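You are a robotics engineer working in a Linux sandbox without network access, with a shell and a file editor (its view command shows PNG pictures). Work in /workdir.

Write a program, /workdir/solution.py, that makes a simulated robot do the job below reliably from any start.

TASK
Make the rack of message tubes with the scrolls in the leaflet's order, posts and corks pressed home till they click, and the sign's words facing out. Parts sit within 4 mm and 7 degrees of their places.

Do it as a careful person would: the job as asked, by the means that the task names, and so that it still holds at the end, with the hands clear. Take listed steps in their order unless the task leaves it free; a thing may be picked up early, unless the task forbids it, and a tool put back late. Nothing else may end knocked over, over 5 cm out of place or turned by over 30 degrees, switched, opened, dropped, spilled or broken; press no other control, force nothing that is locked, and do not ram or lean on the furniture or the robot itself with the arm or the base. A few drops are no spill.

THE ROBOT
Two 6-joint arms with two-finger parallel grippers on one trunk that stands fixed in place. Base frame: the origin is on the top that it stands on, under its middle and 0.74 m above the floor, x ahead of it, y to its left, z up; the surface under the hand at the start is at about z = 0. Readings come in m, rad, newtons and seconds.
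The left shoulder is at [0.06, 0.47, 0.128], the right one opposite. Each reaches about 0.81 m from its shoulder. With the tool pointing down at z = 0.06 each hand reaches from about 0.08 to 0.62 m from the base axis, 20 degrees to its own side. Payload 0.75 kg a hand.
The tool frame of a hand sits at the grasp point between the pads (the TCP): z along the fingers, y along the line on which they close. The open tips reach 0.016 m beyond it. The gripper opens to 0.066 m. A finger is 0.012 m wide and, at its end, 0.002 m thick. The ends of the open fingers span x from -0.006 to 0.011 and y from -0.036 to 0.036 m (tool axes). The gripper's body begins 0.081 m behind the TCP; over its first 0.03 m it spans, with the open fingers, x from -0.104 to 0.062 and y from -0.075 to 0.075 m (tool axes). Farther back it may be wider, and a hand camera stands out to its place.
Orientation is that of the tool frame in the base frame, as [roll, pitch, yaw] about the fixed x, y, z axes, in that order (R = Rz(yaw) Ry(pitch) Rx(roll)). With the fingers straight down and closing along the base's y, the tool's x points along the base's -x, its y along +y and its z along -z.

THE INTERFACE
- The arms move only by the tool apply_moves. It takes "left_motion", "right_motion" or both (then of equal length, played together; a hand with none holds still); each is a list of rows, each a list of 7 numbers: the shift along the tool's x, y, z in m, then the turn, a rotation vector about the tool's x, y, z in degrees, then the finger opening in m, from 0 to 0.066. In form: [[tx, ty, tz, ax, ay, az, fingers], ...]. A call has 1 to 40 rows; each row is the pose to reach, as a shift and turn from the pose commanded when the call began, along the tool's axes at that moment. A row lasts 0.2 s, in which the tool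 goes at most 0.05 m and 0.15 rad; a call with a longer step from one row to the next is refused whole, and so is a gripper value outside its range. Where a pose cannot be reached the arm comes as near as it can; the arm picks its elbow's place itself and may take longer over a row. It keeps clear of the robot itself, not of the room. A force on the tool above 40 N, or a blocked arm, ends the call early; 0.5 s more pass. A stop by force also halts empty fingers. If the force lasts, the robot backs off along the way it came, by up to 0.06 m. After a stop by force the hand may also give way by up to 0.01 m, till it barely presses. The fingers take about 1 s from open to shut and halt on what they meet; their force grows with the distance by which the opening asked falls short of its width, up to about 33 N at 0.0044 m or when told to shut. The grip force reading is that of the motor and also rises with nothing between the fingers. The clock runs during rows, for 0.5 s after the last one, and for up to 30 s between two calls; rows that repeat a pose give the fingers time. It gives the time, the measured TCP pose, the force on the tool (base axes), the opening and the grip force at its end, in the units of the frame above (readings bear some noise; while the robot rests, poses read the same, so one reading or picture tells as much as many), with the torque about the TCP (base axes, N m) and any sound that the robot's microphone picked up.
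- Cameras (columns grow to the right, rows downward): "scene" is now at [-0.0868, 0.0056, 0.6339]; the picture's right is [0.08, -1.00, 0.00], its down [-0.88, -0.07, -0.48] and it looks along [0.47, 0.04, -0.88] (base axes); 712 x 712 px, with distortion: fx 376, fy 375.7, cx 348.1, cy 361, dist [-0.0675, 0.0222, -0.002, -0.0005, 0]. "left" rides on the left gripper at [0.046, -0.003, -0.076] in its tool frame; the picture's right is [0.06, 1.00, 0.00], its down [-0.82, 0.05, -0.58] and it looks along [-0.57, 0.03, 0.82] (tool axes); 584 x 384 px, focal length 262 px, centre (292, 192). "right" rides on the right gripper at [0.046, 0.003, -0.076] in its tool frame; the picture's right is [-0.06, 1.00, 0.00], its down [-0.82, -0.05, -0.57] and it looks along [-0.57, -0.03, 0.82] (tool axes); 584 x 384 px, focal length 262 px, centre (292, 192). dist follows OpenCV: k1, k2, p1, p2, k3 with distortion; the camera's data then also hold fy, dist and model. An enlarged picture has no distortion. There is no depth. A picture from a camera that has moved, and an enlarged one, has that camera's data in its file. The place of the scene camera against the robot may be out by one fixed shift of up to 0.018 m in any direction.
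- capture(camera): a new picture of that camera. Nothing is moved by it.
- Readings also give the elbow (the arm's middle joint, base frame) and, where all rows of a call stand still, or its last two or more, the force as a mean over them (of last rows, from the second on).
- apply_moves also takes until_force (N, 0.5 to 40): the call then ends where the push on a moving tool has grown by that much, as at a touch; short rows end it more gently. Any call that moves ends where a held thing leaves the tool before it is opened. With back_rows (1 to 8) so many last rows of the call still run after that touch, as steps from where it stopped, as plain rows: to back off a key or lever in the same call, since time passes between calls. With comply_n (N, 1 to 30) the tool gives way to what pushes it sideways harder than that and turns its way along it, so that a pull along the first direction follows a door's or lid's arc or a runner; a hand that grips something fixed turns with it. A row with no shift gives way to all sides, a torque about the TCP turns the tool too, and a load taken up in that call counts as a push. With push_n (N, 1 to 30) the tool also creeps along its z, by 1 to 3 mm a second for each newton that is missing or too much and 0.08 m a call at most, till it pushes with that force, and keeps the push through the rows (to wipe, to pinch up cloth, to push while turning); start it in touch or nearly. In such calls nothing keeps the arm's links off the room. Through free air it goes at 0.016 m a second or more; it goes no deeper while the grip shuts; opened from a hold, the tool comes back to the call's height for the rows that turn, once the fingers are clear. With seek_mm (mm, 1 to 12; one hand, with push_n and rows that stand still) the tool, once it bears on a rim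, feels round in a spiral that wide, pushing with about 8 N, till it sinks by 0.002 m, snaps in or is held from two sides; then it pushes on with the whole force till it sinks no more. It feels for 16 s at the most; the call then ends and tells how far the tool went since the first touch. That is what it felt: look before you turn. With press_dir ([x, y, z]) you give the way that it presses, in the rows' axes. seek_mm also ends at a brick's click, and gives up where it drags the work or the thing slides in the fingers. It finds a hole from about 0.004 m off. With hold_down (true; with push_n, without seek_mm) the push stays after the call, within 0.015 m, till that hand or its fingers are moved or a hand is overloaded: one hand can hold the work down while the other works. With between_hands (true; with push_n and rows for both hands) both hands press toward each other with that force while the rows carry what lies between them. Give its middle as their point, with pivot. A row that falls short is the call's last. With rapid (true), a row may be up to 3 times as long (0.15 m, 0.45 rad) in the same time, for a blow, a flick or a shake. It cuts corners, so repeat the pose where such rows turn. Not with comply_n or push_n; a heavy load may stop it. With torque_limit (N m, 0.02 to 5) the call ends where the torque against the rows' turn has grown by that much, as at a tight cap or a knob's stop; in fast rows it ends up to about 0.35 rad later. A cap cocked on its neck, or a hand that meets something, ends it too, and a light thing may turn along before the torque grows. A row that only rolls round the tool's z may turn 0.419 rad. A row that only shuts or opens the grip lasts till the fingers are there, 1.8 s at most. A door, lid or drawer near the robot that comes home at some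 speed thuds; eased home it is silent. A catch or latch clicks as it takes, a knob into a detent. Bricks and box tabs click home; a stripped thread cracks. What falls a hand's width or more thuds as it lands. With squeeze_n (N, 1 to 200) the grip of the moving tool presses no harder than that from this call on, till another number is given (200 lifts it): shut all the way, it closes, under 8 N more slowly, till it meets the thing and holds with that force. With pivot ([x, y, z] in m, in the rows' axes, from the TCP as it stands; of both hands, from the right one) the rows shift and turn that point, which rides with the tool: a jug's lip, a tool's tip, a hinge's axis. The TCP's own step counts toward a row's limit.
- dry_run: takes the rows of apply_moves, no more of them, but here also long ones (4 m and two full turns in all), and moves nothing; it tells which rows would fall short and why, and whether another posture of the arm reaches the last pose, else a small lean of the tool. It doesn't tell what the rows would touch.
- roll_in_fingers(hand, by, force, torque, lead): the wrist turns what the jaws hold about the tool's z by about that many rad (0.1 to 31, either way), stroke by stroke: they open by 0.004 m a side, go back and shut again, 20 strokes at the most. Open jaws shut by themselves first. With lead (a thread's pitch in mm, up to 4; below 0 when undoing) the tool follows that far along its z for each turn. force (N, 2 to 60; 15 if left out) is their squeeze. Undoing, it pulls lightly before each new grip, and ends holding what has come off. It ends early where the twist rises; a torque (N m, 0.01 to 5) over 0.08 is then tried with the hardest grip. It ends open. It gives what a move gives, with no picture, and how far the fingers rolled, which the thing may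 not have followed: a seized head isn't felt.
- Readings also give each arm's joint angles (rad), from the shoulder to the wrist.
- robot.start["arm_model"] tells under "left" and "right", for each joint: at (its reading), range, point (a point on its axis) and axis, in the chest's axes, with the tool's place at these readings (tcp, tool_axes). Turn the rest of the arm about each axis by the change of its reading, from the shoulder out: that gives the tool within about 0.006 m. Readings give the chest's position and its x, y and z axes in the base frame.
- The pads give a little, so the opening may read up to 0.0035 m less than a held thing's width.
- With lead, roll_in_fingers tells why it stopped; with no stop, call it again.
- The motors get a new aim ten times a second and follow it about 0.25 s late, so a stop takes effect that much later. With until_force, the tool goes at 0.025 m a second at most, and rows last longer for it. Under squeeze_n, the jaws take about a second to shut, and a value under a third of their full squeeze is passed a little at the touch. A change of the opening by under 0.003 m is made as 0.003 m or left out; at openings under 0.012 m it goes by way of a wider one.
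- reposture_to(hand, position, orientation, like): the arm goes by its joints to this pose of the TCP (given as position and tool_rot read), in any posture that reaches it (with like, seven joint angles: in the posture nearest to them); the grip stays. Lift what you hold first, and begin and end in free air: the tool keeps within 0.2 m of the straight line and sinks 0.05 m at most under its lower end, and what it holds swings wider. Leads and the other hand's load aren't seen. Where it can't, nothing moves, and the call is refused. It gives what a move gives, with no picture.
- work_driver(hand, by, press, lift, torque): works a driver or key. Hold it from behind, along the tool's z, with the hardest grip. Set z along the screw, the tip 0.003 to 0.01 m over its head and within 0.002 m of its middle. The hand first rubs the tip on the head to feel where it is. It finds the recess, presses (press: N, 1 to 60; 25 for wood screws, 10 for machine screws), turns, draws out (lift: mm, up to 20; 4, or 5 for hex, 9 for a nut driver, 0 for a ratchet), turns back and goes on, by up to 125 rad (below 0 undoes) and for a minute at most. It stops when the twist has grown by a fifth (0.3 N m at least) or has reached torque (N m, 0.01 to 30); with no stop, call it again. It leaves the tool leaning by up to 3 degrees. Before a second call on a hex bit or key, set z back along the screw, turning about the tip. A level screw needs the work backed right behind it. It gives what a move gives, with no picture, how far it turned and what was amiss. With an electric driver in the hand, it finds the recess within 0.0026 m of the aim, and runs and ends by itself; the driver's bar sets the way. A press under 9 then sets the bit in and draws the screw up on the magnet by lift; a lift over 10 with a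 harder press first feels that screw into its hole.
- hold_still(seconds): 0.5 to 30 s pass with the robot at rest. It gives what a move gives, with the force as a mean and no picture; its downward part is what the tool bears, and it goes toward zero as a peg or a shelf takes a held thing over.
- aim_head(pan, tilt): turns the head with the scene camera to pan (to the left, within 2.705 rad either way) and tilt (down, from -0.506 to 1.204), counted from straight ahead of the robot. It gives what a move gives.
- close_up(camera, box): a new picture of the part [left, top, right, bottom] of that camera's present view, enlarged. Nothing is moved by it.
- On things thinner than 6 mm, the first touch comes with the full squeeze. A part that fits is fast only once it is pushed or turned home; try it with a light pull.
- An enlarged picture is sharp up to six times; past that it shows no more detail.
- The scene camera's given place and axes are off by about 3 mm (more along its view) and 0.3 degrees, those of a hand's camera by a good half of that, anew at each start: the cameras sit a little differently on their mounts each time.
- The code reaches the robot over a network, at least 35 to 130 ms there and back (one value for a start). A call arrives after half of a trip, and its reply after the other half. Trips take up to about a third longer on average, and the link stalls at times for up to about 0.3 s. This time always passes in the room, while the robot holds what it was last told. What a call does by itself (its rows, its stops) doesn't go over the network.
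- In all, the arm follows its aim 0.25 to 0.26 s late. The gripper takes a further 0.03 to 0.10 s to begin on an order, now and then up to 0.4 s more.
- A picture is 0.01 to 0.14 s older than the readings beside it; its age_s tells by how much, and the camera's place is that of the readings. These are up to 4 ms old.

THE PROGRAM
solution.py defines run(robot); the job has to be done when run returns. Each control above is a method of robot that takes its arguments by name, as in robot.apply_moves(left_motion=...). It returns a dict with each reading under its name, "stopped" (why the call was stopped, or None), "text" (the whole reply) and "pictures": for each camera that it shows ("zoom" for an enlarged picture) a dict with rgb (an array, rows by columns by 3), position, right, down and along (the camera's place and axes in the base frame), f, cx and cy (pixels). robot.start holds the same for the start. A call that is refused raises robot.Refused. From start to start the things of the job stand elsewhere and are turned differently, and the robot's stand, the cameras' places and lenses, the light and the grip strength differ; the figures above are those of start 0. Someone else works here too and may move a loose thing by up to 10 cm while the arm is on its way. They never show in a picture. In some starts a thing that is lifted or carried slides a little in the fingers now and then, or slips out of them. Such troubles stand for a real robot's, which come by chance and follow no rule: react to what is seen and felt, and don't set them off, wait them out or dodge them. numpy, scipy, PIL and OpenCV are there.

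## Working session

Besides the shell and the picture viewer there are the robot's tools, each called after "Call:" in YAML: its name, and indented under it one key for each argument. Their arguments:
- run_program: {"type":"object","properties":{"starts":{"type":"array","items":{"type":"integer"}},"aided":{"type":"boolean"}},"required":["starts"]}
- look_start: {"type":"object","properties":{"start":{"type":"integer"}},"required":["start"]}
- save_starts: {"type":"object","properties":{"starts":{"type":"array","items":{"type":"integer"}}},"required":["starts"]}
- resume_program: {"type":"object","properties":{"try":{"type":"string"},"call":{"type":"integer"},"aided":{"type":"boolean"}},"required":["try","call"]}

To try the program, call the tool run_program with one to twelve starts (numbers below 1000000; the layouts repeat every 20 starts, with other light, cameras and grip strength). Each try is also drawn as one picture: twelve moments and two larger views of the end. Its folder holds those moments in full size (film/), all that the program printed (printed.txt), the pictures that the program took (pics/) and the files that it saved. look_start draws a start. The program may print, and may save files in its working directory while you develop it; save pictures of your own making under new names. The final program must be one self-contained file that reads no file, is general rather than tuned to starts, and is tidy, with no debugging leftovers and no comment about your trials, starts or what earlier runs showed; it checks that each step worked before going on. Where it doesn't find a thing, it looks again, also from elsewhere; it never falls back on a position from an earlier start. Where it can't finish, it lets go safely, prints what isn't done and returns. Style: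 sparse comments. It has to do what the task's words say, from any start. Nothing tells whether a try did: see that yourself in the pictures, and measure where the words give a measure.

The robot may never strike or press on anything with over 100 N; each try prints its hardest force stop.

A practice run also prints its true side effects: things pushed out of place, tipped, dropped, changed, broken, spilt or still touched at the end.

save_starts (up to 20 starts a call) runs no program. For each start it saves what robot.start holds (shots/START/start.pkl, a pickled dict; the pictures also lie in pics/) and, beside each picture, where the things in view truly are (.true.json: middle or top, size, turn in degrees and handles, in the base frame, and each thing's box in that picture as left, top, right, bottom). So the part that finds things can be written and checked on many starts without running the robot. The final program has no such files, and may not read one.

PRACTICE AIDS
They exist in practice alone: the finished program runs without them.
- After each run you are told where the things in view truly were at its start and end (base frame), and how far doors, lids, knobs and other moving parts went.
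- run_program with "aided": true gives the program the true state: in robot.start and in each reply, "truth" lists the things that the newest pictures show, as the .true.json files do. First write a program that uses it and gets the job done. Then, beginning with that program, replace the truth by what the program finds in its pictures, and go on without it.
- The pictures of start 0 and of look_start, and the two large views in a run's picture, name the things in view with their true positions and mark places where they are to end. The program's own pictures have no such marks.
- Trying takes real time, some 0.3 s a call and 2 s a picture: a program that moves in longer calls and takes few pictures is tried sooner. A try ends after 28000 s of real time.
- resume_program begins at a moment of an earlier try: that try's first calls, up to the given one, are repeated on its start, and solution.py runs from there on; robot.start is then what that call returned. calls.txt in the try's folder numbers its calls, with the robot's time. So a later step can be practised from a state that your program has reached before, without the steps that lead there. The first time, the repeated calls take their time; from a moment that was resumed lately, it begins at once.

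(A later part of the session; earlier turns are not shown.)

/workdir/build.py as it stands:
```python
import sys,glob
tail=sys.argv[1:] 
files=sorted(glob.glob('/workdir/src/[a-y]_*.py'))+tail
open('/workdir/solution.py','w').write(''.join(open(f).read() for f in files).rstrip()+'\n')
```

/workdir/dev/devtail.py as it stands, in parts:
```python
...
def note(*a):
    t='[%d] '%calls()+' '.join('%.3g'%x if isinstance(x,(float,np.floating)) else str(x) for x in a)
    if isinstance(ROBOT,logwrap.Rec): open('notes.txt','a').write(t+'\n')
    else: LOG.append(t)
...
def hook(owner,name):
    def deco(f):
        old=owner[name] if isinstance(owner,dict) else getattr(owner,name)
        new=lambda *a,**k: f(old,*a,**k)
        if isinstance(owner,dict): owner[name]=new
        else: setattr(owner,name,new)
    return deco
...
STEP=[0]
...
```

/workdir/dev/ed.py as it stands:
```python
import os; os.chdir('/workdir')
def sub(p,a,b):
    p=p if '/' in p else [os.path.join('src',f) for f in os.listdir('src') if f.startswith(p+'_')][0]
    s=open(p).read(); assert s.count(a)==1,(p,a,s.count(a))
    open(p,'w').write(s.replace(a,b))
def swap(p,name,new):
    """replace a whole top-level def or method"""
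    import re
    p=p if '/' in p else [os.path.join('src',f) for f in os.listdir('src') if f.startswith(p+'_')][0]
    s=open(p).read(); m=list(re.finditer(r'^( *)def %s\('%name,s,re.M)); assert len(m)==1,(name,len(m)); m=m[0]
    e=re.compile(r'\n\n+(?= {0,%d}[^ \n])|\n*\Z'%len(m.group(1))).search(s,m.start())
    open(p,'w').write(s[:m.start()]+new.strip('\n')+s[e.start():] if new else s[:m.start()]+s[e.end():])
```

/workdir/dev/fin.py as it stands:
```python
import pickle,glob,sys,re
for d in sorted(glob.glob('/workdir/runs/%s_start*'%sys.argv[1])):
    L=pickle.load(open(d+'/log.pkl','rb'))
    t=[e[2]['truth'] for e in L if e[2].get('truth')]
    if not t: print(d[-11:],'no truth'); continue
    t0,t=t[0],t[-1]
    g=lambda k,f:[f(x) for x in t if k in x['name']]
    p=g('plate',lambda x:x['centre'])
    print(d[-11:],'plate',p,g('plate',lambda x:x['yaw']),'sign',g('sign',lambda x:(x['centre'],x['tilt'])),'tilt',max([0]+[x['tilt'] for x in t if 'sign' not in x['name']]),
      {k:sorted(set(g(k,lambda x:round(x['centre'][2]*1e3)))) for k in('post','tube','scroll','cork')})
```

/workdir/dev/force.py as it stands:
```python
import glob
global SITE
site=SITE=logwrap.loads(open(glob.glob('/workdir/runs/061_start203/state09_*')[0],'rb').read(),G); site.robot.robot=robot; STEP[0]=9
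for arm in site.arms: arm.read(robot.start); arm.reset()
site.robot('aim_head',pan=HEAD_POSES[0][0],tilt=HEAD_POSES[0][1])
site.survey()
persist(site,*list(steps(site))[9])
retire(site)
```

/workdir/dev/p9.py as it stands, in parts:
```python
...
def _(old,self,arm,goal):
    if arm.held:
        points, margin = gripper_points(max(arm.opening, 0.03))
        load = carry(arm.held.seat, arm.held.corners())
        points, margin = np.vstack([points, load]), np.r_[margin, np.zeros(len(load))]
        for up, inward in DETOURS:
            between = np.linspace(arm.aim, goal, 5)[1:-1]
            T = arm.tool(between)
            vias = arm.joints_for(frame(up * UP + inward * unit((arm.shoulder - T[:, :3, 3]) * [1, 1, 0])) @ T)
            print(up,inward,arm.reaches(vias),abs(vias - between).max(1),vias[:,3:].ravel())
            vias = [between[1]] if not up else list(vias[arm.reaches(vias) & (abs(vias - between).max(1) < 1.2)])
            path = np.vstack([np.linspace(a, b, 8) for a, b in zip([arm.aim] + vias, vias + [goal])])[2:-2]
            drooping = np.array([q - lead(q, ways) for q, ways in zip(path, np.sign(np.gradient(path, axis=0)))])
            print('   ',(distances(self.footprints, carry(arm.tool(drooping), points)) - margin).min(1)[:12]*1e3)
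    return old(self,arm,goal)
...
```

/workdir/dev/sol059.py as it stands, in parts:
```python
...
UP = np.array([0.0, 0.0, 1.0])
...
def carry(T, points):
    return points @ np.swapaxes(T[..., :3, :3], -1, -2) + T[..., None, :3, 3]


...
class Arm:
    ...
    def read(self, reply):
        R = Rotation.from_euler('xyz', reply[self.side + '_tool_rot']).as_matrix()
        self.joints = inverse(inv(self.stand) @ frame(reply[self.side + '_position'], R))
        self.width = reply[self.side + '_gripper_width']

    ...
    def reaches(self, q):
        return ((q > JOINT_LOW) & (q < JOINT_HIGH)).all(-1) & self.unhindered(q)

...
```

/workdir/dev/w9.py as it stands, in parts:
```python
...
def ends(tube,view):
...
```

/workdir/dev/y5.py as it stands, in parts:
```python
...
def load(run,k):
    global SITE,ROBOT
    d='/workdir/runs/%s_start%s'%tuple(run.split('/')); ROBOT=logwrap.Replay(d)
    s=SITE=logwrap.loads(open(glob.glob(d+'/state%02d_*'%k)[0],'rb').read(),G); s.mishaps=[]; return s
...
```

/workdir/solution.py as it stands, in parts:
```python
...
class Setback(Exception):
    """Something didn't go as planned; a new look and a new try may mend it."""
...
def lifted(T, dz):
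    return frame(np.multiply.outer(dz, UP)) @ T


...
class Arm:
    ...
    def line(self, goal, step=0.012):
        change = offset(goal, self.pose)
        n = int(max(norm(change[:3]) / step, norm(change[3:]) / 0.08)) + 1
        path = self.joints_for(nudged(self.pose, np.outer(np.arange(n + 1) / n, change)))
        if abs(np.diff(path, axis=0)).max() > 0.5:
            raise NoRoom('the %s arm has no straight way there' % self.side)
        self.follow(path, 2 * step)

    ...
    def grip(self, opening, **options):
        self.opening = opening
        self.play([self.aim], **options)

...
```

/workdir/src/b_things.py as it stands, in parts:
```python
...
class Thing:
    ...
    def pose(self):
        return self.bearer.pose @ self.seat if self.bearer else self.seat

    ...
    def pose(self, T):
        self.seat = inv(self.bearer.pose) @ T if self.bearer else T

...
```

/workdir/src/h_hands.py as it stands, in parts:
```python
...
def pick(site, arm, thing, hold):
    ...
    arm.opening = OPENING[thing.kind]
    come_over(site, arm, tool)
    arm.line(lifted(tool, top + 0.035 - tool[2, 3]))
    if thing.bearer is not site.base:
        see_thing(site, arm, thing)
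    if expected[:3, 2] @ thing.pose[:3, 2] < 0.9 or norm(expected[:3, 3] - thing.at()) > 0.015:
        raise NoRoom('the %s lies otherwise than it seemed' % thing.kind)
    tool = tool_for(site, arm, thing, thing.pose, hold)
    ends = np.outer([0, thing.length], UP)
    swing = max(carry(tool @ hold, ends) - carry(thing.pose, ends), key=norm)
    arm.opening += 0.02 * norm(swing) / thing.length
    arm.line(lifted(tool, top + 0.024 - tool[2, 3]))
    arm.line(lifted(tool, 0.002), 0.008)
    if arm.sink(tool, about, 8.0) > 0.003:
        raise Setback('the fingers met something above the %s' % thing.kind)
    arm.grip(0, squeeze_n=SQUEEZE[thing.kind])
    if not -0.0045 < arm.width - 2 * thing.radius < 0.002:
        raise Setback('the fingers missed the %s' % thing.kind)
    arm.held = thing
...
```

```bash
cd /workdir; python3 - <<'E'
exec(open('/workdir/dev/ed.py').read())
sub('f',"""            vias = [between[1]] if not up else list(vias[arm.reaches(vias) & (abs(vias - between).max(1) < 1.2)])
            path = np.vstack([np.linspace(a, b, 8) for a, b in zip([arm.aim] + vias, vias + [goal])])[2:-2]
""","""            vias = list(vias[arm.reaches(vias) & (abs(vias - between).max(1) < 1.2) & (up > 0)])
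            legs = zip([arm.aim] + vias, vias + [goal])
            path = np.vstack([np.linspace(a, b, 36 // (len(vias) + 1), endpoint=False) for a, b in legs])[2:-1]
""")
sub('h',"""    ends = np.outer([0, thing.length], UP)
    swing = max(carry(tool @ hold, ends) - carry(thing.pose, ends), key=norm)
""","""    ends = carry(inv(thing.pose) @ tool @ hold, np.outer([0, thing.length], UP))
    swing = thing.pose[:3, :2] @ max(ends[:, :2], key=norm)
""")
E
python3 build.py dev/devtail.py
```

```text
(no output)
```

Call:
resume_program:
  try: "059_start203"
  call: 288
  aided: true

```text
start 203: the program ran to its end; ended at 782 s after 230 calls; force stops 0; side effects: none; picture: runs/065_start203/film.png
truly, at the start (base frame, m): rack top plate middle [0.27, 0.015, 0.021], turned -90.0 degrees; message tube middle [0.491, 0.413, 0.053], turned 81.0 degrees; pink message scroll middle [0.437, -0.292, 0.046], turned -90.0 degrees; message tube middle [0.585, 0.303, 0.012], turned 84.0 degrees; yellow message scroll middle [0.437, -0.151, 0.046], turned -90.0 degrees; message tube middle [0.325, 0.308, 0.053], turned -26.0 degrees; green message scroll middle [0.437, -0.339, 0.046], turned -90.0 degrees; message tube middle [0.49, 0.114, 0.053], turned -2.0 degrees; blue message scroll middle [0.437, -0.198, 0.046], turned -90.0 degrees; message tube middle [0.447, 0.119, 0.053], turned -109.0 degrees; purple message scroll middle [0.437, -0.245, 0.046], turned -90.0 degrees; rack sign middle [0.27, -0.225, 0.025], turned -90.0 degrees; rack post middle [0.214, 0.102, 0.019], turned -5.0 degrees; rack post middle [0.238, 0.318, 0.019], turned -140.0 degrees; cork stopper middle [0.346, 0.376, 0.021], turned -38.0 degrees; cork stopper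 middle [0.392, 0.29, 0.021], turned 95.0 degrees
truly, at the end (base frame, m): rack top plate middle [0.387, 0.014, 0.069], turned -90.0 degrees; message tube middle [0.387, 0.014, 0.063], turned 41.0 degrees; pink message scroll middle [0.437, -0.292, 0.046], turned -90.0 degrees; message tube middle [0.387, 0.094, 0.063], turned -33.0 degrees; yellow message scroll middle [0.437, -0.151, 0.046], turned -90.0 degrees; message tube middle [0.387, -0.066, 0.063], turned -57.0 degrees; green message scroll middle [0.437, -0.339, 0.046], turned -90.0 degrees; message tube middle [0.387, 0.054, 0.063], turned -23.0 degrees; blue message scroll middle [0.437, -0.198, 0.046], turned -90.0 degrees; message tube middle [0.387, -0.026, 0.063], turned -130.0 degrees; purple message scroll middle [0.437, -0.245, 0.046], turned -90.0 degrees; rack sign middle [0.27, -0.225, 0.025], turned -90.0 degrees; rack post middle [0.388, 0.124, 0.051], turned -96.0 degrees; rack post middle [0.387, -0.096, 0.051], turned 65.0 degrees; cork stopper middle [0.346, 0.376, 0.021], turned -38.0 degrees; cork stopper middle [0.392, 0.29, 0.021], turned 95.0 degrees
setback: no room for the left hand with the tube
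setback: the tube is held the wrong way round
```

```bash
cd /workdir; grep -vE "peck|fit " runs/065_start203/notes.txt | grep -vE "^\[37\] ENDS" | cut -c1-150 | head -60; grep -E "^\[5[0-9]\]" runs/065_start203/notes.txt | cut -c1-120; python3 -c "
import cv2; a=cv2.imread('runs/065_start203/film.png'); cv2.imwrite('v/a.png',a[:600])"
```

```text
[37] SURVEY c[-19 360  21]:1.39 c[ 17 177  20]:1.39 c[131   8  20]:1.35 c[ 27 274  20]:1.26 c[   2 -410   10]:1.25 t[315 265  12]:0.83
[37] STEP 9 tube 0.08
[37] PLAN tube cost 28.3 left from [314.9 264.8  11.9] up -0.0 pitch 52 goal cpu 1.1
[42] ENDS tube up -0.0 0.0126 0.106 
[45]   sink 1 [ 0.5  0.6 -0.4  2.  -4.5 -0.3] push -0.3 snap
[46]   grip 0 24.6
[52] ENDS tube up 1.0 0.106 0.122 
[52] ENTER tube left tilt 52
[56]   sink 1 [ 0.  -0.9  5.2 -9.8  8.5  7. ] push 4.8 snap
[58]   sink 1 [ -0.3  -0.1   5.2 -12.1   8.8   5.8] push 5.0 snap
[58] ENTERED 0
[62] ENDS tube up 1.0 0.122 0.0867 
[62] ENTER tube left tilt 61
[66]   sink 1 [  0.7  -3.3   7.4 -16.1   6.6   9.2] push 6.5 snap
[69]   sink 2 [  0.6  -1.8   4.3 -12.2  16.4   7.8] push 6.0 snap
[69] ENTERED 0
[73] ENDS tube up 1.0 0.0867 0.105 
[73] ENTER tube left tilt 62
[77]   sink 1 [ -0.2  -0.7   5.8 -13.7   7.8   9.7] push 5.1 snap
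[79]   sink 1 [  1.6  -1.9   6.1 -19.1  12.3   7.6] push 3.3 snap
[79] ENTERED 0
[83] ENDS tube up 1.0 0.105 0.117 
[83] ENTER tube left tilt 63
[87]   sink 1 [-0.8  0.5  4.8 -8.2  7.5  8.6] push 5.8 snap
[89]   sink 1 [ -0.3  -2.1   6.2 -12.4   5.7   7.5] push 6.5 snap
[89] ENTERED 0
[89] SETBACK no room for the left hand with the tube
[89] RECOVER
[118] SURVEY c[-19 360  21]:1.39 c[ 17 176  21]:1.39 c[131   8  20]:1.35 c[ 27 274  20]:1.26 c[   2 -410   10]:1.25
[118] PLAN tube cost 7.06 left from [-151.5  425.4  273.4] up 0.4 pitch 64 (array([-78.7, 326.8,  22.7]), 0) cpu 1.4
[125]   sink 1 [-0.4  2.3  2.8 12.4  1.4  3.2] push 2.5 snap
[125] LETGO tube [ 0.   0.  -1.2]
[127]   grip 35 35.2
[128] PLAN tube cost 2.89 left from [-100.4  292.3   22.8] up 0.0 pitch 42 goal cpu 1.2
[132] ENDS tube up -0.0 0.117 0.144 
[135]   sink 1 [ 0.2  1.4 -0.6  6.6 -2.3 -3.5] push -1.2 snap
[136]   grip 0 24.9
[142] ENDS tube up 1.0 0.144 0.0214 
[142] ENTER tube left tilt 42
[146]   sink 1 [ 1.4 -0.9  3.8 -5.8 -6.9  1.6] push 4.0 snap
[148]   sink 1 [ 1.6  0.2  3.6 -7.  -4.3  5.9] push 3.7 snap
[148] ENTERED 0
[152] ENDS tube up -1.0 0.0214 0.0842 FLIPPED
[152] SETBACK the tube is held the wrong way round
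[152] RECOVER
[190] SURVEY c[-19 360  21]:1.39 c[ 17 177  20]:1.39 c[131   8  20]:1.35 c[ 27 274  20]:1.26 c[   2 -410   10]:1.25
[190] PLAN tube cost 7.95 left from [-135.2  431.1  263.9] up -0.7 pitch -137 (array([-78.7, 326.8,  22.7]), 0) cpu 1.5
[195] ENDS tube up -0.0 0.0842 0.158 
[196]   sink 0 [-0.8  0.3  6.8 -3.3 -3.8  2.9] push 2.9 snap
[196] LETGO tube [0.  0.  2.8]
[198]   grip 35 34.8
[199] PLAN tube cost 3.37 left from [-100.8  290.3   22.8] up 0.0 pitch 42 goal cpu 1.3
[203] ENDS tube up 0.0 0.158 0.153 
[206]   sink 1 [ 0.7  0.9  0.2  7.6  0.5 -1.1] push 0.5 snap
[207]   grip 0 24.6
[212] ENDS tube up 1.0 0.153 0.146 
[212] ENTER tube left tilt 41
[216]   sink 1 [-0.4 -0.1 -0.1  4.  -0.6 -0.1] push 0.4 snap
[216] ENTERED 1
[217] ENTER tube left tilt 42
[52]   fit tube r4 [-1.3  3.5  0.9  9.   0.4  0.1] 0.22 unlocated
[52]   fit tube r12 [  1.6   3.8  -7.9 135.7 -58.2   0.9] 0.363 unlocated
[52]   fit tube r12 [  2.    2.    3.7 -73.2  36.6   1.4] 0.262 unlocated
[52]   fit tube r12 [ -1.2  -2.1 -12.3 -90.3  49.3  -1.3] 0.286 unlocated
[52]   fit tube r12 [  0.7  -0.4  -1.9 168.7 -86.   -8.3] 0.222 unlocated
[52]   fit tube r12 [  0.2   1.   -3.8 -92.7  51.2  -1.9] 0.261 unlocated
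[52]   fit tube r12 [ -0.3   0.5  -0.  -13.8  34.2   3.9] 0.45 unlocated
[52]   fit tube r12 [ 0.2  0.5 -0.  -9.9  5.1  0. ] 0.428 unlocated
[52] ENDS tube up 1.0 0.106 0.122 
[52]   fit base r5 [-0.2  0.1  0.   0.9 -2.  -3.9] 0.625 unlocated
[52] ENTER tube left tilt 52
[53]   peck [ 0.3 -0.5  1.  -3.9  1.3  4.9] push 1.2
[54]   peck [  0.5  -1.1   0.9 -10.1  -2.    1.8] push 0.6
[55]   peck [ 0.5 -1.1  3.  -7.4  5.   7.3] push 1.2
[56]   sink 1 [ 0.  -0.9  5.2 -9.8  8.5  7. ] push 4.8 snap
[57]   peck [ 0.7 -0.5  3.1 -7.8  4.5  5.9] push 1.4
[58]   sink 1 [ -0.3  -0.1   5.2 -12.1   8.8   5.8] push 5.0 snap
[58] ENTERED 0
```

View /workdir/v/a.png

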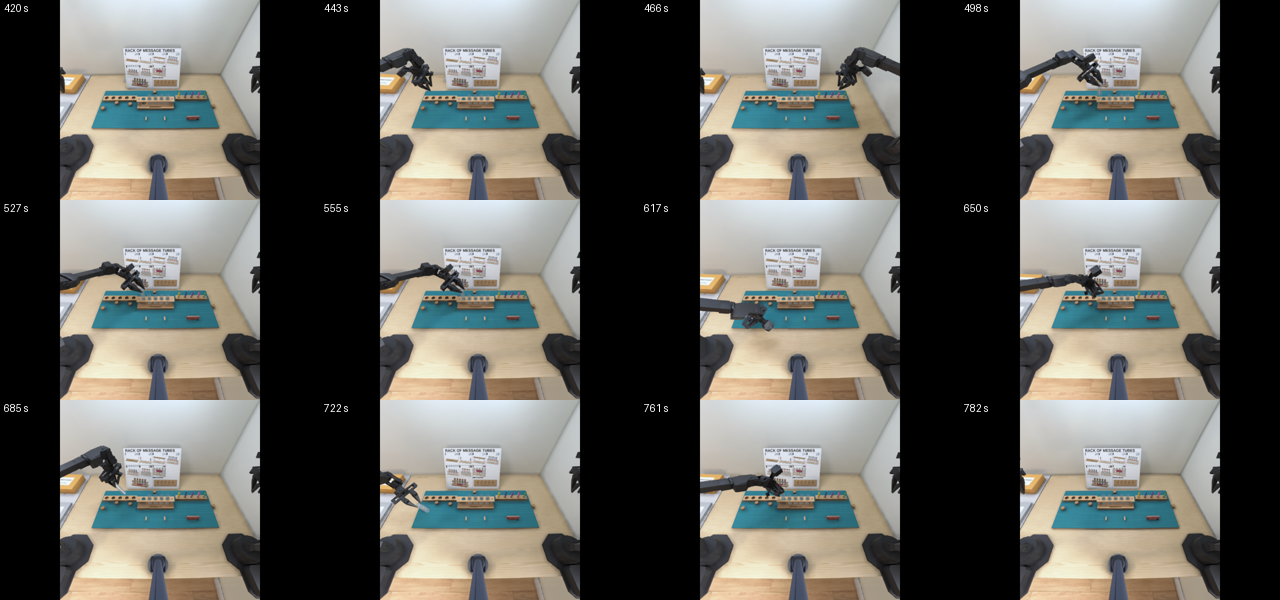

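```bash
cd /workdir; mv dev/force.py dev/force.old; python3 build.py dev/devtail.py
```

```text
(no output)
```

Call:
run_program:
  starts: [224,229,236,238,221,232]
  aided: true

```text
start 224: the program ran to its end; ended at 952 s after 674 calls; force stops 0; side effects: none; picture: runs/066_start224/film.png
truly, at the start (base frame, m): rack top plate middle [0.27, 0.015, 0.021], turned -90.0 degrees; message tube middle [0.504, 0.314, 0.053], turned 117.0 degrees; pink message scroll middle [0.437, -0.292, 0.046], turned -90.0 degrees; message tube middle [0.507, 0.378, 0.053], turned 131.0 degrees; yellow message scroll middle [0.437, -0.151, 0.046], turned -90.0 degrees; message tube middle [0.371, 0.402, 0.053], turned 47.0 degrees; green message scroll middle [0.437, -0.339, 0.046], turned -90.0 degrees; message tube middle [0.364, 0.181, 0.053], turned 140.0 degrees; blue message scroll middle [0.437, -0.198, 0.046], turned -90.0 degrees; message tube middle [0.452, -0.049, 0.053], turned -169.0 degrees; purple message scroll middle [0.437, -0.245, 0.046], turned -90.0 degrees; rack sign middle [0.27, -0.225, 0.025], turned -90.0 degrees; rack post middle [0.17, 0.212, 0.009], turned 139.0 degrees; rack post middle [0.183, 0.287, 0.009], turned 159.0 degrees; cork stopper middle [0.479, 0.271, 0.021], turned 178.0 degrees; cork stopper middle [0.434, 0.431, 0.013], turned -179.0 degrees
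truly, at the end (base frame, m): rack top plate middle [0.39, 0.015, 0.069], turned -90.0 degrees; message tube middle [0.389, 0.095, 0.063], turned 77.0 degrees; pink message scroll middle [0.389, 0.097, 0.057], turned 60.0 degrees; message tube middle [0.389, 0.055, 0.063], turned 80.0 degrees; yellow message scroll middle [0.387, 0.056, 0.057], turned -58.0 degrees; message tube middle [0.389, -0.026, 0.063], turned -4.0 degrees; green message scroll middle [0.39, 0.017, 0.057], turned -45.0 degrees; message tube middle [0.39, 0.015, 0.063], turned 120.0 degrees; blue message scroll middle [0.39, -0.024, 0.057], turned -47.0 degrees; message tube middle [0.39, -0.065, 0.063], turned -169.0 degrees; purple message scroll middle [0.39, -0.065, 0.057], turned -80.0 degrees; rack sign middle [0.355, 0.015, 0.035], turned -90.0 degrees; rack post middle [0.389, -0.095, 0.051], turned -67.0 degrees; rack post middle [0.388, 0.125, 0.051], turned -124.0 degrees; cork stopper middle [0.389, 0.055, 0.107], turned 119.0 degrees; cork stopper middle [0.39, -0.065, 0.107], turned -1.0 degrees

start 229: the program ran to its end; ended at 911 s after 696 calls; force stops 0; side effects: none; picture: runs/066_start229/film.png
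truly, at the start (base frame, m): rack top plate middle [0.27, 0.015, 0.021], turned -90.0 degrees; message tube middle [0.577, 0.259, 0.012], turned -95.0 degrees; pink message scroll middle [0.437, -0.292, 0.046], turned -90.0 degrees; message tube middle [0.32, 0.429, 0.043], turned -52.0 degrees; yellow message scroll middle [0.437, -0.151, 0.046], turned -90.0 degrees; message tube middle [0.583, 0.329, 0.012], turned 90.0 degrees; green message scroll middle [0.437, -0.339, 0.046], turned -90.0 degrees; message tube middle [0.508, 0.199, 0.053], turned 150.0 degrees; blue message scroll middle [0.437, -0.198, 0.046], turned -90.0 degrees; message tube middle [0.398, 0.204, 0.053], turned 42.0 degrees; purple message scroll middle [0.437, -0.245, 0.046], turned -90.0 degrees; rack sign middle [0.27, -0.225, 0.025], turned -90.0 degrees; rack post middle [0.167, 0.254, 0.009], turned 170.0 degrees; rack post middle [0.258, 0.315, 0.019], turned 58.0 degrees; cork stopper middle [0.363, 0.317, 0.021], turned 38.0 degrees; cork stopper middle [0.325, 0.271, 0.021], turned 105.0 degrees
truly, at the end (base frame, m): rack top plate middle [0.388, 0.014, 0.069], turned -90.0 degrees; message tube middle [0.388, 0.094, 0.063], turned 139.0 degrees; pink message scroll middle [0.389, 0.095, 0.057], turned -43.0 degrees; message tube middle [0.388, 0.015, 0.063], turned -100.0 degrees; yellow message scroll middle [0.388, 0.056, 0.057], turned -59.0 degrees; message tube middle [0.387, 0.055, 0.063], turned -41.0 degrees; green message scroll middle [0.388, 0.017, 0.057], turned -48.0 degrees; message tube middle [0.388, -0.026, 0.063], turned 119.0 degrees; blue message scroll middle [0.389, -0.025, 0.057], turned -50.0 degrees; message tube middle [0.389, -0.066, 0.063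], turned 22.0 degrees; purple message scroll middle [0.389, -0.066, 0.057], turned -80.0 degrees; rack sign middle [0.354, 0.014, 0.035], turned -90.0 degrees; rack post middle [0.387, 0.124, 0.051], turned 8.0 degrees; rack post middle [0.388, -0.096, 0.051], turned 134.0 degrees; cork stopper middle [0.388, 0.094, 0.107], turned 32.0 degrees; cork stopper middle [0.388, 0.055, 0.107], turned 86.0 degrees

start 236: the program ran to its end; ended at 1007 s after 740 calls; force stops 0; side effects: none; picture: runs/066_start236/film.png
truly, at the start (base frame, m): rack top plate middle [0.27, -0.035, 0.021], turned -90.0 degrees; message tube middle [0.399, 0.246, 0.053], turned -113.0 degrees; pink message scroll middle [0.437, -0.342, 0.046], turned -90.0 degrees; message tube middle [0.338, 0.271, 0.053], turned 38.0 degrees; yellow message scroll middle [0.437, -0.201, 0.046], turned -90.0 degrees; message tube middle [0.398, 0.427, 0.012], turned 163.0 degrees; green message scroll middle [0.437, -0.389, 0.046], turned -90.0 degrees; message tube middle [0.494, 0.092, 0.053], turned -140.0 degrees; blue message scroll middle [0.437, -0.248, 0.046], turned -90.0 degrees; message tube middle [0.437, 0.125, 0.056], turned -90.0 degrees; purple message scroll middle [0.437, -0.295, 0.046], turned -90.0 degrees; rack sign middle [0.27, -0.275, 0.025], turned -90.0 degrees; rack post middle [0.302, 0.136, 0.019], turned -46.0 degrees; rack post middle [0.168, 0.178, 0.009], turned 179.0 degrees; cork stopper middle [0.478, 0.375, 0.011], turned -115.0 degrees; cork stopper middle [0.371, 0.195, 0.021], turned 17.0 degrees
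truly, at the end (base frame, m): rack top plate middle [0.389, -0.035, 0.069], turned -90.0 degrees; message tube middle [0.389, 0.005, 0.063], turned -132.0 degrees; pink message scroll middle [0.389, 0.046, 0.057], turned -57.0 degrees; message tube middle [0.389, -0.034, 0.063], turned 16.0 degrees; yellow message scroll middle [0.389, 0.006, 0.057], turned -70.0 degrees; message tube middle [0.388, 0.045, 0.063], turned 30.0 degrees; green message scroll middle [0.391, -0.036, 0.057], turned -78.0 degrees; message tube middle [0.389, -0.074, 0.063], turned -162.0 degrees; blue message scroll middle [0.389, -0.076, 0.057], turned -72.0 degrees; message tube middle [0.388, -0.115, 0.063], turned -99.0 degrees; purple message scroll middle [0.389, -0.116, 0.057], turned -80.0 degrees; rack sign middle [0.355, -0.035, 0.035], turned -90.0 degrees; rack post middle [0.388, -0.144, 0.051], turned -107.0 degrees; rack post middle [0.389, 0.076, 0.051], turned 40.0 degrees; cork stopper middle [0.389, 0.005, 0.107], turned -86.0 degrees; cork stopper middle [0.388, 0.045, 0.107], turned -5.0 degrees
setback: the post is not where it was

start 238: the program ran to its end; ended at 915 s after 674 calls; force stops 0; side effects: none; picture: runs/066_start238/film.png
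truly, at the start (base frame, m): rack top plate middle [0.22, 0.015, 0.021], turned -90.0 degrees; message tube middle [0.434, 0.363, 0.053], turned 150.0 degrees; pink message scroll middle [0.387, -0.292, 0.046], turned -90.0 degrees; message tube middle [0.29, 0.307, 0.053], turned 58.0 degrees; yellow message scroll middle [0.387, -0.151, 0.046], turned -90.0 degrees; message tube middle [0.352, 0.27, 0.053], turned 57.0 degrees; green message scroll middle [0.387, -0.339, 0.046], turned -90.0 degrees; message tube middle [0.305, 0.182, 0.053], turned 116.0 degrees; blue message scroll middle [0.387, -0.198, 0.046], turned -90.0 degrees; message tube middle [0.428, 0.216, 0.053], turned 106.0 degrees; purple message scroll middle [0.387, -0.245, 0.046], turned -90.0 degrees; rack sign middle [0.22, -0.225, 0.025], turned -90.0 degrees; rack post middle [0.146, 0.307, 0.016], turned 143.0 degrees; rack post middle [0.167, 0.052, 0.019], turned -165.0 degrees; cork stopper middle [0.379, 0.425, 0.011], turned 48.0 degrees; cork stopper middle [0.269, 0.251, 0.021], turned -124.0 degrees
truly, at the end (base frame, m): rack top plate middle [0.338, 0.015, 0.069], turned -90.0 degrees; message tube middle [0.338, 0.094, 0.063], turned 121.0 degrees; pink message scroll middle [0.34, 0.093, 0.057], turned -36.0 degrees; message tube middle [0.337, 0.054, 0.063], turned 28.0 degrees; yellow message scroll middle [0.339, 0.054, 0.057], turned -60.0 degrees; message tube middle [0.338, 0.014, 0.063], turned 17.0 degrees; green message scroll middle [0.339, 0.014, 0.057], turned -56.0 degrees; message tube middle [0.338, -0.066, 0.063], turned 106.0 degrees; blue message scroll middle [0.337, -0.028, 0.057], turned -90.0 degrees; message tube middle [0.338, -0.026, 0.063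], turned 79.0 degrees; purple message scroll middle [0.338, -0.069, 0.057], turned -93.0 degrees; rack sign middle [0.304, 0.015, 0.035], turned -90.0 degrees; rack post middle [0.338, 0.125, 0.051], turned -14.0 degrees; rack post middle [0.337, -0.095, 0.051], turned 136.0 degrees; cork stopper middle [0.337, 0.054, 0.107], turned 57.0 degrees; cork stopper middle [0.338, 0.094, 0.107], turned -133.0 degrees

start 221: the program ran to its end; ended at 877 s after 673 calls; force stops 0; side effects: none; picture: runs/066_start221/film.png
truly, at the start (base frame, m): rack top plate middle [0.27, 0.015, 0.021], turned -90.0 degrees; message tube middle [0.371, 0.306, 0.053], turned -169.0 degrees; pink message scroll middle [0.437, -0.292, 0.046], turned -90.0 degrees; message tube middle [0.489, 0.397, 0.053], turned 82.0 degrees; yellow message scroll middle [0.437, -0.151, 0.046], turned -90.0 degrees; message tube middle [0.351, 0.247, 0.053], turned 26.0 degrees; green message scroll middle [0.437, -0.339, 0.046], turned -90.0 degrees; message tube middle [0.483, 0.153, 0.053], turned 164.0 degrees; blue message scroll middle [0.437, -0.198, 0.046], turned -90.0 degrees; message tube middle [0.5, 0.091, 0.053], turned 12.0 degrees; purple message scroll middle [0.437, -0.245, 0.046], turned -90.0 degrees; rack sign middle [0.27, -0.225, 0.025], turned -90.0 degrees; rack post middle [0.277, 0.167, 0.019], turned 40.0 degrees; rack post middle [0.268, 0.212, 0.019], turned 153.0 degrees; cork stopper middle [0.501, 0.347, 0.021], turned 47.0 degrees; cork stopper middle [0.351, 0.386, 0.021], turned 54.0 degrees
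truly, at the end (base frame, m): rack top plate middle [0.39, 0.016, 0.069], turned -90.0 degrees; message tube middle [0.391, -0.025, 0.063], turned 160.0 degrees; pink message scroll middle [0.39, 0.097, 0.057], turned 61.0 degrees; message tube middle [0.389, 0.056, 0.063], turned 34.0 degrees; yellow message scroll middle [0.387, 0.058, 0.057], turned -59.0 degrees; message tube middle [0.389, 0.016, 0.063], turned 11.0 degrees; green message scroll middle [0.39, 0.017, 0.057], turned -56.0 degrees; message tube middle [0.39, -0.064, 0.063], turned 144.0 degrees; blue message scroll middle [0.39, -0.023, 0.057], turned -47.0 degrees; message tube middle [0.389, 0.096, 0.063], turned -8.0 degrees; purple message scroll middle [0.39, -0.064, 0.057], turned -80.0 degrees; rack sign middle [0.356, 0.015, 0.035], turned -90.0 degrees; rack post middle [0.389, 0.125, 0.051], turned -6.0 degrees; rack post middle [0.39, -0.095, 0.051], turned 136.0 degrees; cork stopper middle [0.389, 0.016, 0.107], turned 7.0 degrees; cork stopper middle [0.389, 0.096, 0.107], turned 24.0 degrees

start 232: the program ran to its end; ended at 949 s after 722 calls; force stops 0; side effects: none; picture: runs/066_start232/film.png
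truly, at the start (base frame, m): rack top plate middle [0.27, 0.015, 0.021], turned -90.0 degrees; message tube middle [0.438, 0.274, 0.056], turned 101.0 degrees; pink message scroll middle [0.437, -0.292, 0.046], turned -90.0 degrees; message tube middle [0.523, 0.33, 0.053], turned 145.0 degrees; yellow message scroll middle [0.437, -0.151, 0.046], turned -90.0 degrees; message tube middle [0.339, 0.376, 0.053], turned -168.0 degrees; green message scroll middle [0.437, -0.339, 0.046], turned -90.0 degrees; message tube middle [0.495, 0.228, 0.053], turned -147.0 degrees; blue message scroll middle [0.437, -0.198, 0.046], turned -90.0 degrees; message tube middle [0.459, 0.123, 0.053], turned -70.0 degrees; purple message scroll middle [0.437, -0.245, 0.046], turned -90.0 degrees; rack sign middle [0.27, -0.225, 0.025], turned -90.0 degrees; rack post middle [0.29, 0.402, 0.019], turned 24.0 degrees; rack post middle [0.289, 0.361, 0.019], turned 34.0 degrees; cork stopper middle [0.486, 0.399, 0.021], turned 122.0 degrees; cork stopper middle [0.4, 0.43, 0.011], turned -146.0 degrees
truly, at the end (base frame, m): rack top plate middle [0.39, 0.016, 0.069], turned -90.0 degrees; message tube middle [0.388, 0.016, 0.063], turned 81.0 degrees; pink message scroll middle [0.389, 0.095, 0.057], turned 60.0 degrees; message tube middle [0.389, 0.096, 0.063], turned 105.0 degrees; yellow message scroll middle [0.389, 0.056, 0.057], turned -50.0 degrees; message tube middle [0.389, 0.056, 0.063], turned 152.0 degrees; green message scroll middle [0.39, 0.016, 0.057], turned -47.0 degrees; message tube middle [0.389, -0.025, 0.063], turned -177.0 degrees; blue message scroll middle [0.391, -0.025, 0.057], turned -55.0 degrees; message tube middle [0.388, -0.064, 0.063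], turned -91.0 degrees; purple message scroll middle [0.389, -0.065, 0.057], turned -80.0 degrees; rack sign middle [0.355, 0.016, 0.035], turned -90.0 degrees; rack post middle [0.389, 0.125, 0.051], turned -104.0 degrees; rack post middle [0.389, -0.095, 0.051], turned 65.0 degrees; cork stopper middle [0.389, 0.096, 0.107], turned 71.0 degrees; cork stopper middle [0.389, 0.056, 0.107], turned -163.0 degrees
setback: the cork is not where it was
```

```bash
cd /workdir; python3 dev/fin.py 066; for d in runs/066*; do echo $d; awk '/STEP 20/{p=1} p' $d/notes.txt | grep -E "faces|sink|fit base|ENTERED|INSPECT|LETGO" | sed -E 's/ +/ /g; s/fit base r5 \[([^ ]*) +([^ ]+) +([^ ]+).*/b(\1 \2 \3)/; s/\[[0-9]+\]//; s/push.*//' | tr '\n' '|' | cut -c1-900; echo; done
```

```text
66_start221 plate [[0.39, 0.016, 0.069]] [-90.0] sign [([0.356, 0.015, 0.035], 0)] tilt 0 {'post': [51], 'tube': [63], 'scroll': [57], 'cork': [107]}
66_start224 plate [[0.39, 0.015, 0.069]] [-90.0] sign [([0.355, 0.015, 0.035], 0)] tilt 0 {'post': [51], 'tube': [63], 'scroll': [57], 'cork': [107]}
66_start229 plate [[0.388, 0.014, 0.069]] [-90.0] sign [([0.354, 0.014, 0.035], 0)] tilt 0 {'post': [51], 'tube': [63], 'scroll': [57], 'cork': [107]}
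66_start232 plate [[0.39, 0.016, 0.069]] [-90.0] sign [([0.355, 0.016, 0.035], 0)] tilt 0 {'post': [51], 'tube': [63], 'scroll': [57], 'cork': [107]}
66_start236 plate [[0.389, -0.035, 0.069]] [-90.0] sign [([0.355, -0.035, 0.035], 0)] tilt 0 {'post': [51], 'tube': [63], 'scroll': [57], 'cork': [107]}
66_start238 plate [[0.338, 0.015, 0.069]] [-90.0] sign [([0.304, 0.015, 0.035], 0)] tilt 0 {'post': [51], 'tube': [63], 'scroll': [57], 'cork': [107]}
runs/066_start221
 sink 1 [-0.9 -1.2 -0.8 -6.8 5.1 -2.9] | b(-0. -0.1 0.1)| sink 1 [ 1.4 -1.6 -0.5 -4.3 -3.9 -0. ] | ENTERED 1| sink 7 [ -1.1 -2.2 -0.2 -10.1 5.7 3.7] | b(-1.4 -3.7 -0.)| faces [ 0. 24.1]| b( 0.8 0.1)| faces [ 0. 24.2]| b( 1. -0.2)| faces [ 0. 24.5]| b( 0.7 -0.1)| faces [ 0. 24.5]| LETGO sign [ 6.5 4.2 17.4]| b( 2. 0.1)| faces [25.1 21.1]| INSPECT sign 1 7.97| b(-0.3 -0.1 0.3)| faces [25. 24.9]| INSPECT sign 1 0.119|

runs/066_start224
 sink 1 [-0.3 -0.3 0.2 1.6 -1.3 -0.1] | b( 0.4 0.1)| sink 0 [-0.2 -0.1 3.3 6.9 -5.7 -0.6] | ENTERED 0| b(-0. -0. -0.)| sink 1 [ 1.6 -0.7 0.7 0.4 -6.4 1.3] | ENTERED 1| sink 6 [-0.4 0.3 0.6 2.1 3.8 2. ] | b(-0.7 -1.2 0.)| faces [14.3 23.8]| LETGO sign [ 6. 1. 22.]| b( 0.4 0.)| faces [25. 24.9]| INSPECT sign 1 0.241|

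runs/066_start229
 sink 1 [ 0.3 0.6 0.2 -1.2 0.3 -0.3] | b(-0.2 -0.1 0.2)| sink 3 [ 0.6 0.3 0. 1.4 -2.4 -4.2] | ENTERED 1| sink 4 [-0.2 -3. -0.3 -9.8 2.6 1.5] | b(-0.6 -4.4 0.3)| faces [ 0. 24.5]| b( 0.4 0.5)| faces [ 0. 24.9]| b( 0.8 1.9)| faces [ 0. 24.9]| b( 0. 0.2)| faces [ 0. 25.1]| b(-1.2 -1.4 0.3)| faces [ 0. 24.1]| LETGO sign [ 5.4 6.6 19.8]| b(-0.2 -0.4 0.1)| faces [25.3 25. ]| INSPECT sign 1 0.691|

runs/066_start232
 sink 1 [-0.3 -0.9 0.6 -3.2 5.3 -0.8] | b(-0.3 -0. 0.3)| sink 1 [ 1.2 -1.6 -0.3 -4.4 -1.2 -5.9] | ENTERED 1| sink 11 [ 0.3 -0.1 0.5 -6.3 1.8 -0.8] | b(-0. -2.7 0.6)| faces [27.9 27.8]| sink 12 [ 1. 0.9 0.7 -1.4 -1.6 1.1] | b( 0.4 0.4)| faces [24.5 24. ]| b( 0.5 0.8)| faces [24.7 24.2]| b( 0.6 1.4)| faces [25.1 24.4]| b( 0.1 0.9)| faces [24.8 24.3]| b(-0. 0.1 0.3)| faces [24.8 24.3]| LETGO sign [ 5.8 1.9 19.6]| b( 0.5 0.1)| faces [24.9 23.9]| INSPECT sign 1 1.94|

runs/066_start236
 sink 1 [-0.8 -1. -0.3 -3.8 2.5 4.5] | b( 0.1 -0.)| sink 1 [ 0.8 1.5 3.8 7.4 -5.5 1.4] | ENTERED 0| b(-0.1 -0. 0.2)| sink 1 [-0.8 0.2 1.2 0.1 1.5 1.8] | ENTERED 1| sink 10 [ 1.9 1.8 0.6 -5.9 -0.5 -2.2] | b( 1.3 3.1)| faces [25.9 25.7]| b(-1.3 -0.9 0.2)| faces [25. 25.]| b(-0.6 -1. 0.3)| faces [25. 25.2]| LETGO sign [ 3.1 -7.1 20.6]| b( 1. 0.)| faces [25.2 24.9]| INSPECT sign 1 0.498|

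runs/066_start238
 sink 1 [-0.7 -0.7 -0.2 -6. 4.3 -0.1] | b( 0. -0.)| sink 1 [-0. -1.4 -0.1 0.3 -0.8 -6.3] | ENTERED 1| sink 4 [-0.6 -0.9 0.1 -6.7 0.2 0.7] | b(-0.6 -2.9 0.1)| faces [23.3 24.5]| b(-0.1 1.3 0.)| faces [25.2 23.8]| b(-0.1 2.7 -0.1)| faces [24.5 24.1]| b(-0.2 0.1 -0.)| faces [24.5 23.9]| b(-1.1 -0.9 -0.)| faces [24. 23.5]| LETGO sign [ 4.8 3.6 21.4]| b(-0.2 -0. 0.2)| faces [24.6 6.2]| INSPECT sign 0 36.8| b( 0.1 0.)| faces [24.9 24.6]| INSPECT sign 1 0.633|
```

```bash
cd /workdir; cat > dev/j2.py <<'E'
import pickle,glob,numpy as np,sys,re
from numpy.linalg import norm
np.set_printoptions(precision=3,suppress=True)
for d in sorted(glob.glob('/workdir/runs/0[2-6]*')):
    try:
        if 'left the tool' not in open(d+'/printed.txt').read(): continue
        log=pickle.load(open(d+'/log.pkl','rb'))
    except Exception: continue
    notes=open(d+'/notes.txt').read().split('\n')
    for i,(n,k,r) in enumerate(log):
        if r.get('stopped') and 'left the tool' in r['stopped']:
            side='left' if 'left_motion' in k else 'right'
            j=max(j for j in range(i) if log[j][1].get('squeeze_n'))
            plan=[l for l in notes if 'PLAN' in l and int(l[1:l.index(']')])<=i][-1:]
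            print(d[-12:],i,'calls since grip',i-j,'dt %.1f'%(r['t']-log[j][2]['t']),'grip at',np.array(log[j][2][side+'_position']),'lost at',np.array(r[side+'_position']),plan[0].split()[2] if plan else '', r['stopped'][11:18],'of',len(k[side+'_motion']), 'FAIL' if 'not done' in open(d+'/printed.txt').read() else '')
E
python3 dev/j2.py
```

```text
/027_start49 435 calls since grip 1 dt 2.1 grip at [ 0.236 -0.024  0.036] lost at [ 0.235 -0.025  0.068] scroll row 4 ( of 11 
/035_start76 216 calls since grip 1 dt 2.4 grip at [ 0.273 -0.037  0.036] lost at [ 0.273 -0.038  0.099] plate row 7 ( of 10 FAIL
/035_start76 379 calls since grip 1 dt 3.1 grip at [0.404 0.455 0.021] lost at [0.405 0.454 0.111] tube row 9 ( of 12 FAIL
/037_start65 137 calls since grip 1 dt 3.5 grip at [0.268 0.013 0.034] lost at [0.268 0.014 0.135] plate row 11  of 11 
/040_start67 158 calls since grip 151 dt 209.7 grip at [ 0.27  -0.231  0.051] lost at [ 0.278 -0.036  0.195] none row 9 ( of 10 
/043_start83 265 calls since grip 1 dt 2.7 grip at [0.548 0.304 0.021] lost at [0.549 0.304 0.084] tube row 7 ( of 12 
/043_start90 639 calls since grip 1 dt 3.6 grip at [ 0.27  -0.226  0.051] lost at [ 0.271 -0.228  0.182] sign row 12  of 12 FAIL
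/044_start65 139 calls since grip 1 dt 3.0 grip at [0.611 0.412 0.019] lost at [0.612 0.413 0.09 ] tube row 9 ( of 15 
/044_start83 274 calls since grip 1 dt 2.5 grip at [0.243 0.269 0.024] lost at [0.242 0.27  0.081] tube row 7 ( of 12 
/044_start88 286 calls since grip 1 dt 3.0 grip at [0.393 0.498 0.025] lost at [0.39  0.498 0.126] tube row 10  of 12 
/049_start95 286 calls since grip 1 dt 4.1 grip at [0.513 0.458 0.024] lost at [0.511 0.456 0.155] tube row 12  of 12 
/049_start98 145 calls since grip 1 dt 3.2 grip at [0.218 0.017 0.03 ] lost at [0.217 0.017 0.136] plate row 10  of 10 
058_start120 114 calls since grip 1 dt 2.5 grip at [0.27  0.016 0.034] lost at [0.269 0.016 0.105] plate row 8 ( of 10 
```

```bash
cd /workdir; cat > dev/droptail.py <<'E'
RNG=np.random.default_rng(int(os.getcwd().split('start')[-1]) if 'start' in os.getcwd() else 0); DROPPED=set()
P_DROP={'plate':.9,'tube':.35,'scroll':.4,'post':.35,'cork':.25,'sign':0}
@hook(G,'pick')
def _(old,site,arm,thing,hold):
    old(site,arm,thing,hold)
    if STEP[0] not in DROPPED:
        DROPPED.add(STEP[0])
        if RNG.random()<P_DROP[thing.kind]:
            h=RNG.uniform(.025,.09); arm.line(lifted(arm.pose,h)); note('DROP',thing.kind,h*1e3)
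            arm.grip(2*thing.radius+.006); arm.grip(0)
            raise Setback('DROP '+thing.kind)
E
python3 build.py dev/devtail.py dev/droptail.py; tail -5 solution.py
```

```text
        DROPPED.add(STEP[0])
        if RNG.random()<P_DROP[thing.kind]:
            h=RNG.uniform(.025,.09); arm.line(lifted(arm.pose,h)); note('DROP',thing.kind,h*1e3)
            arm.grip(2*thing.radius+.006); arm.grip(0)
            raise Setback('DROP '+thing.kind)
```

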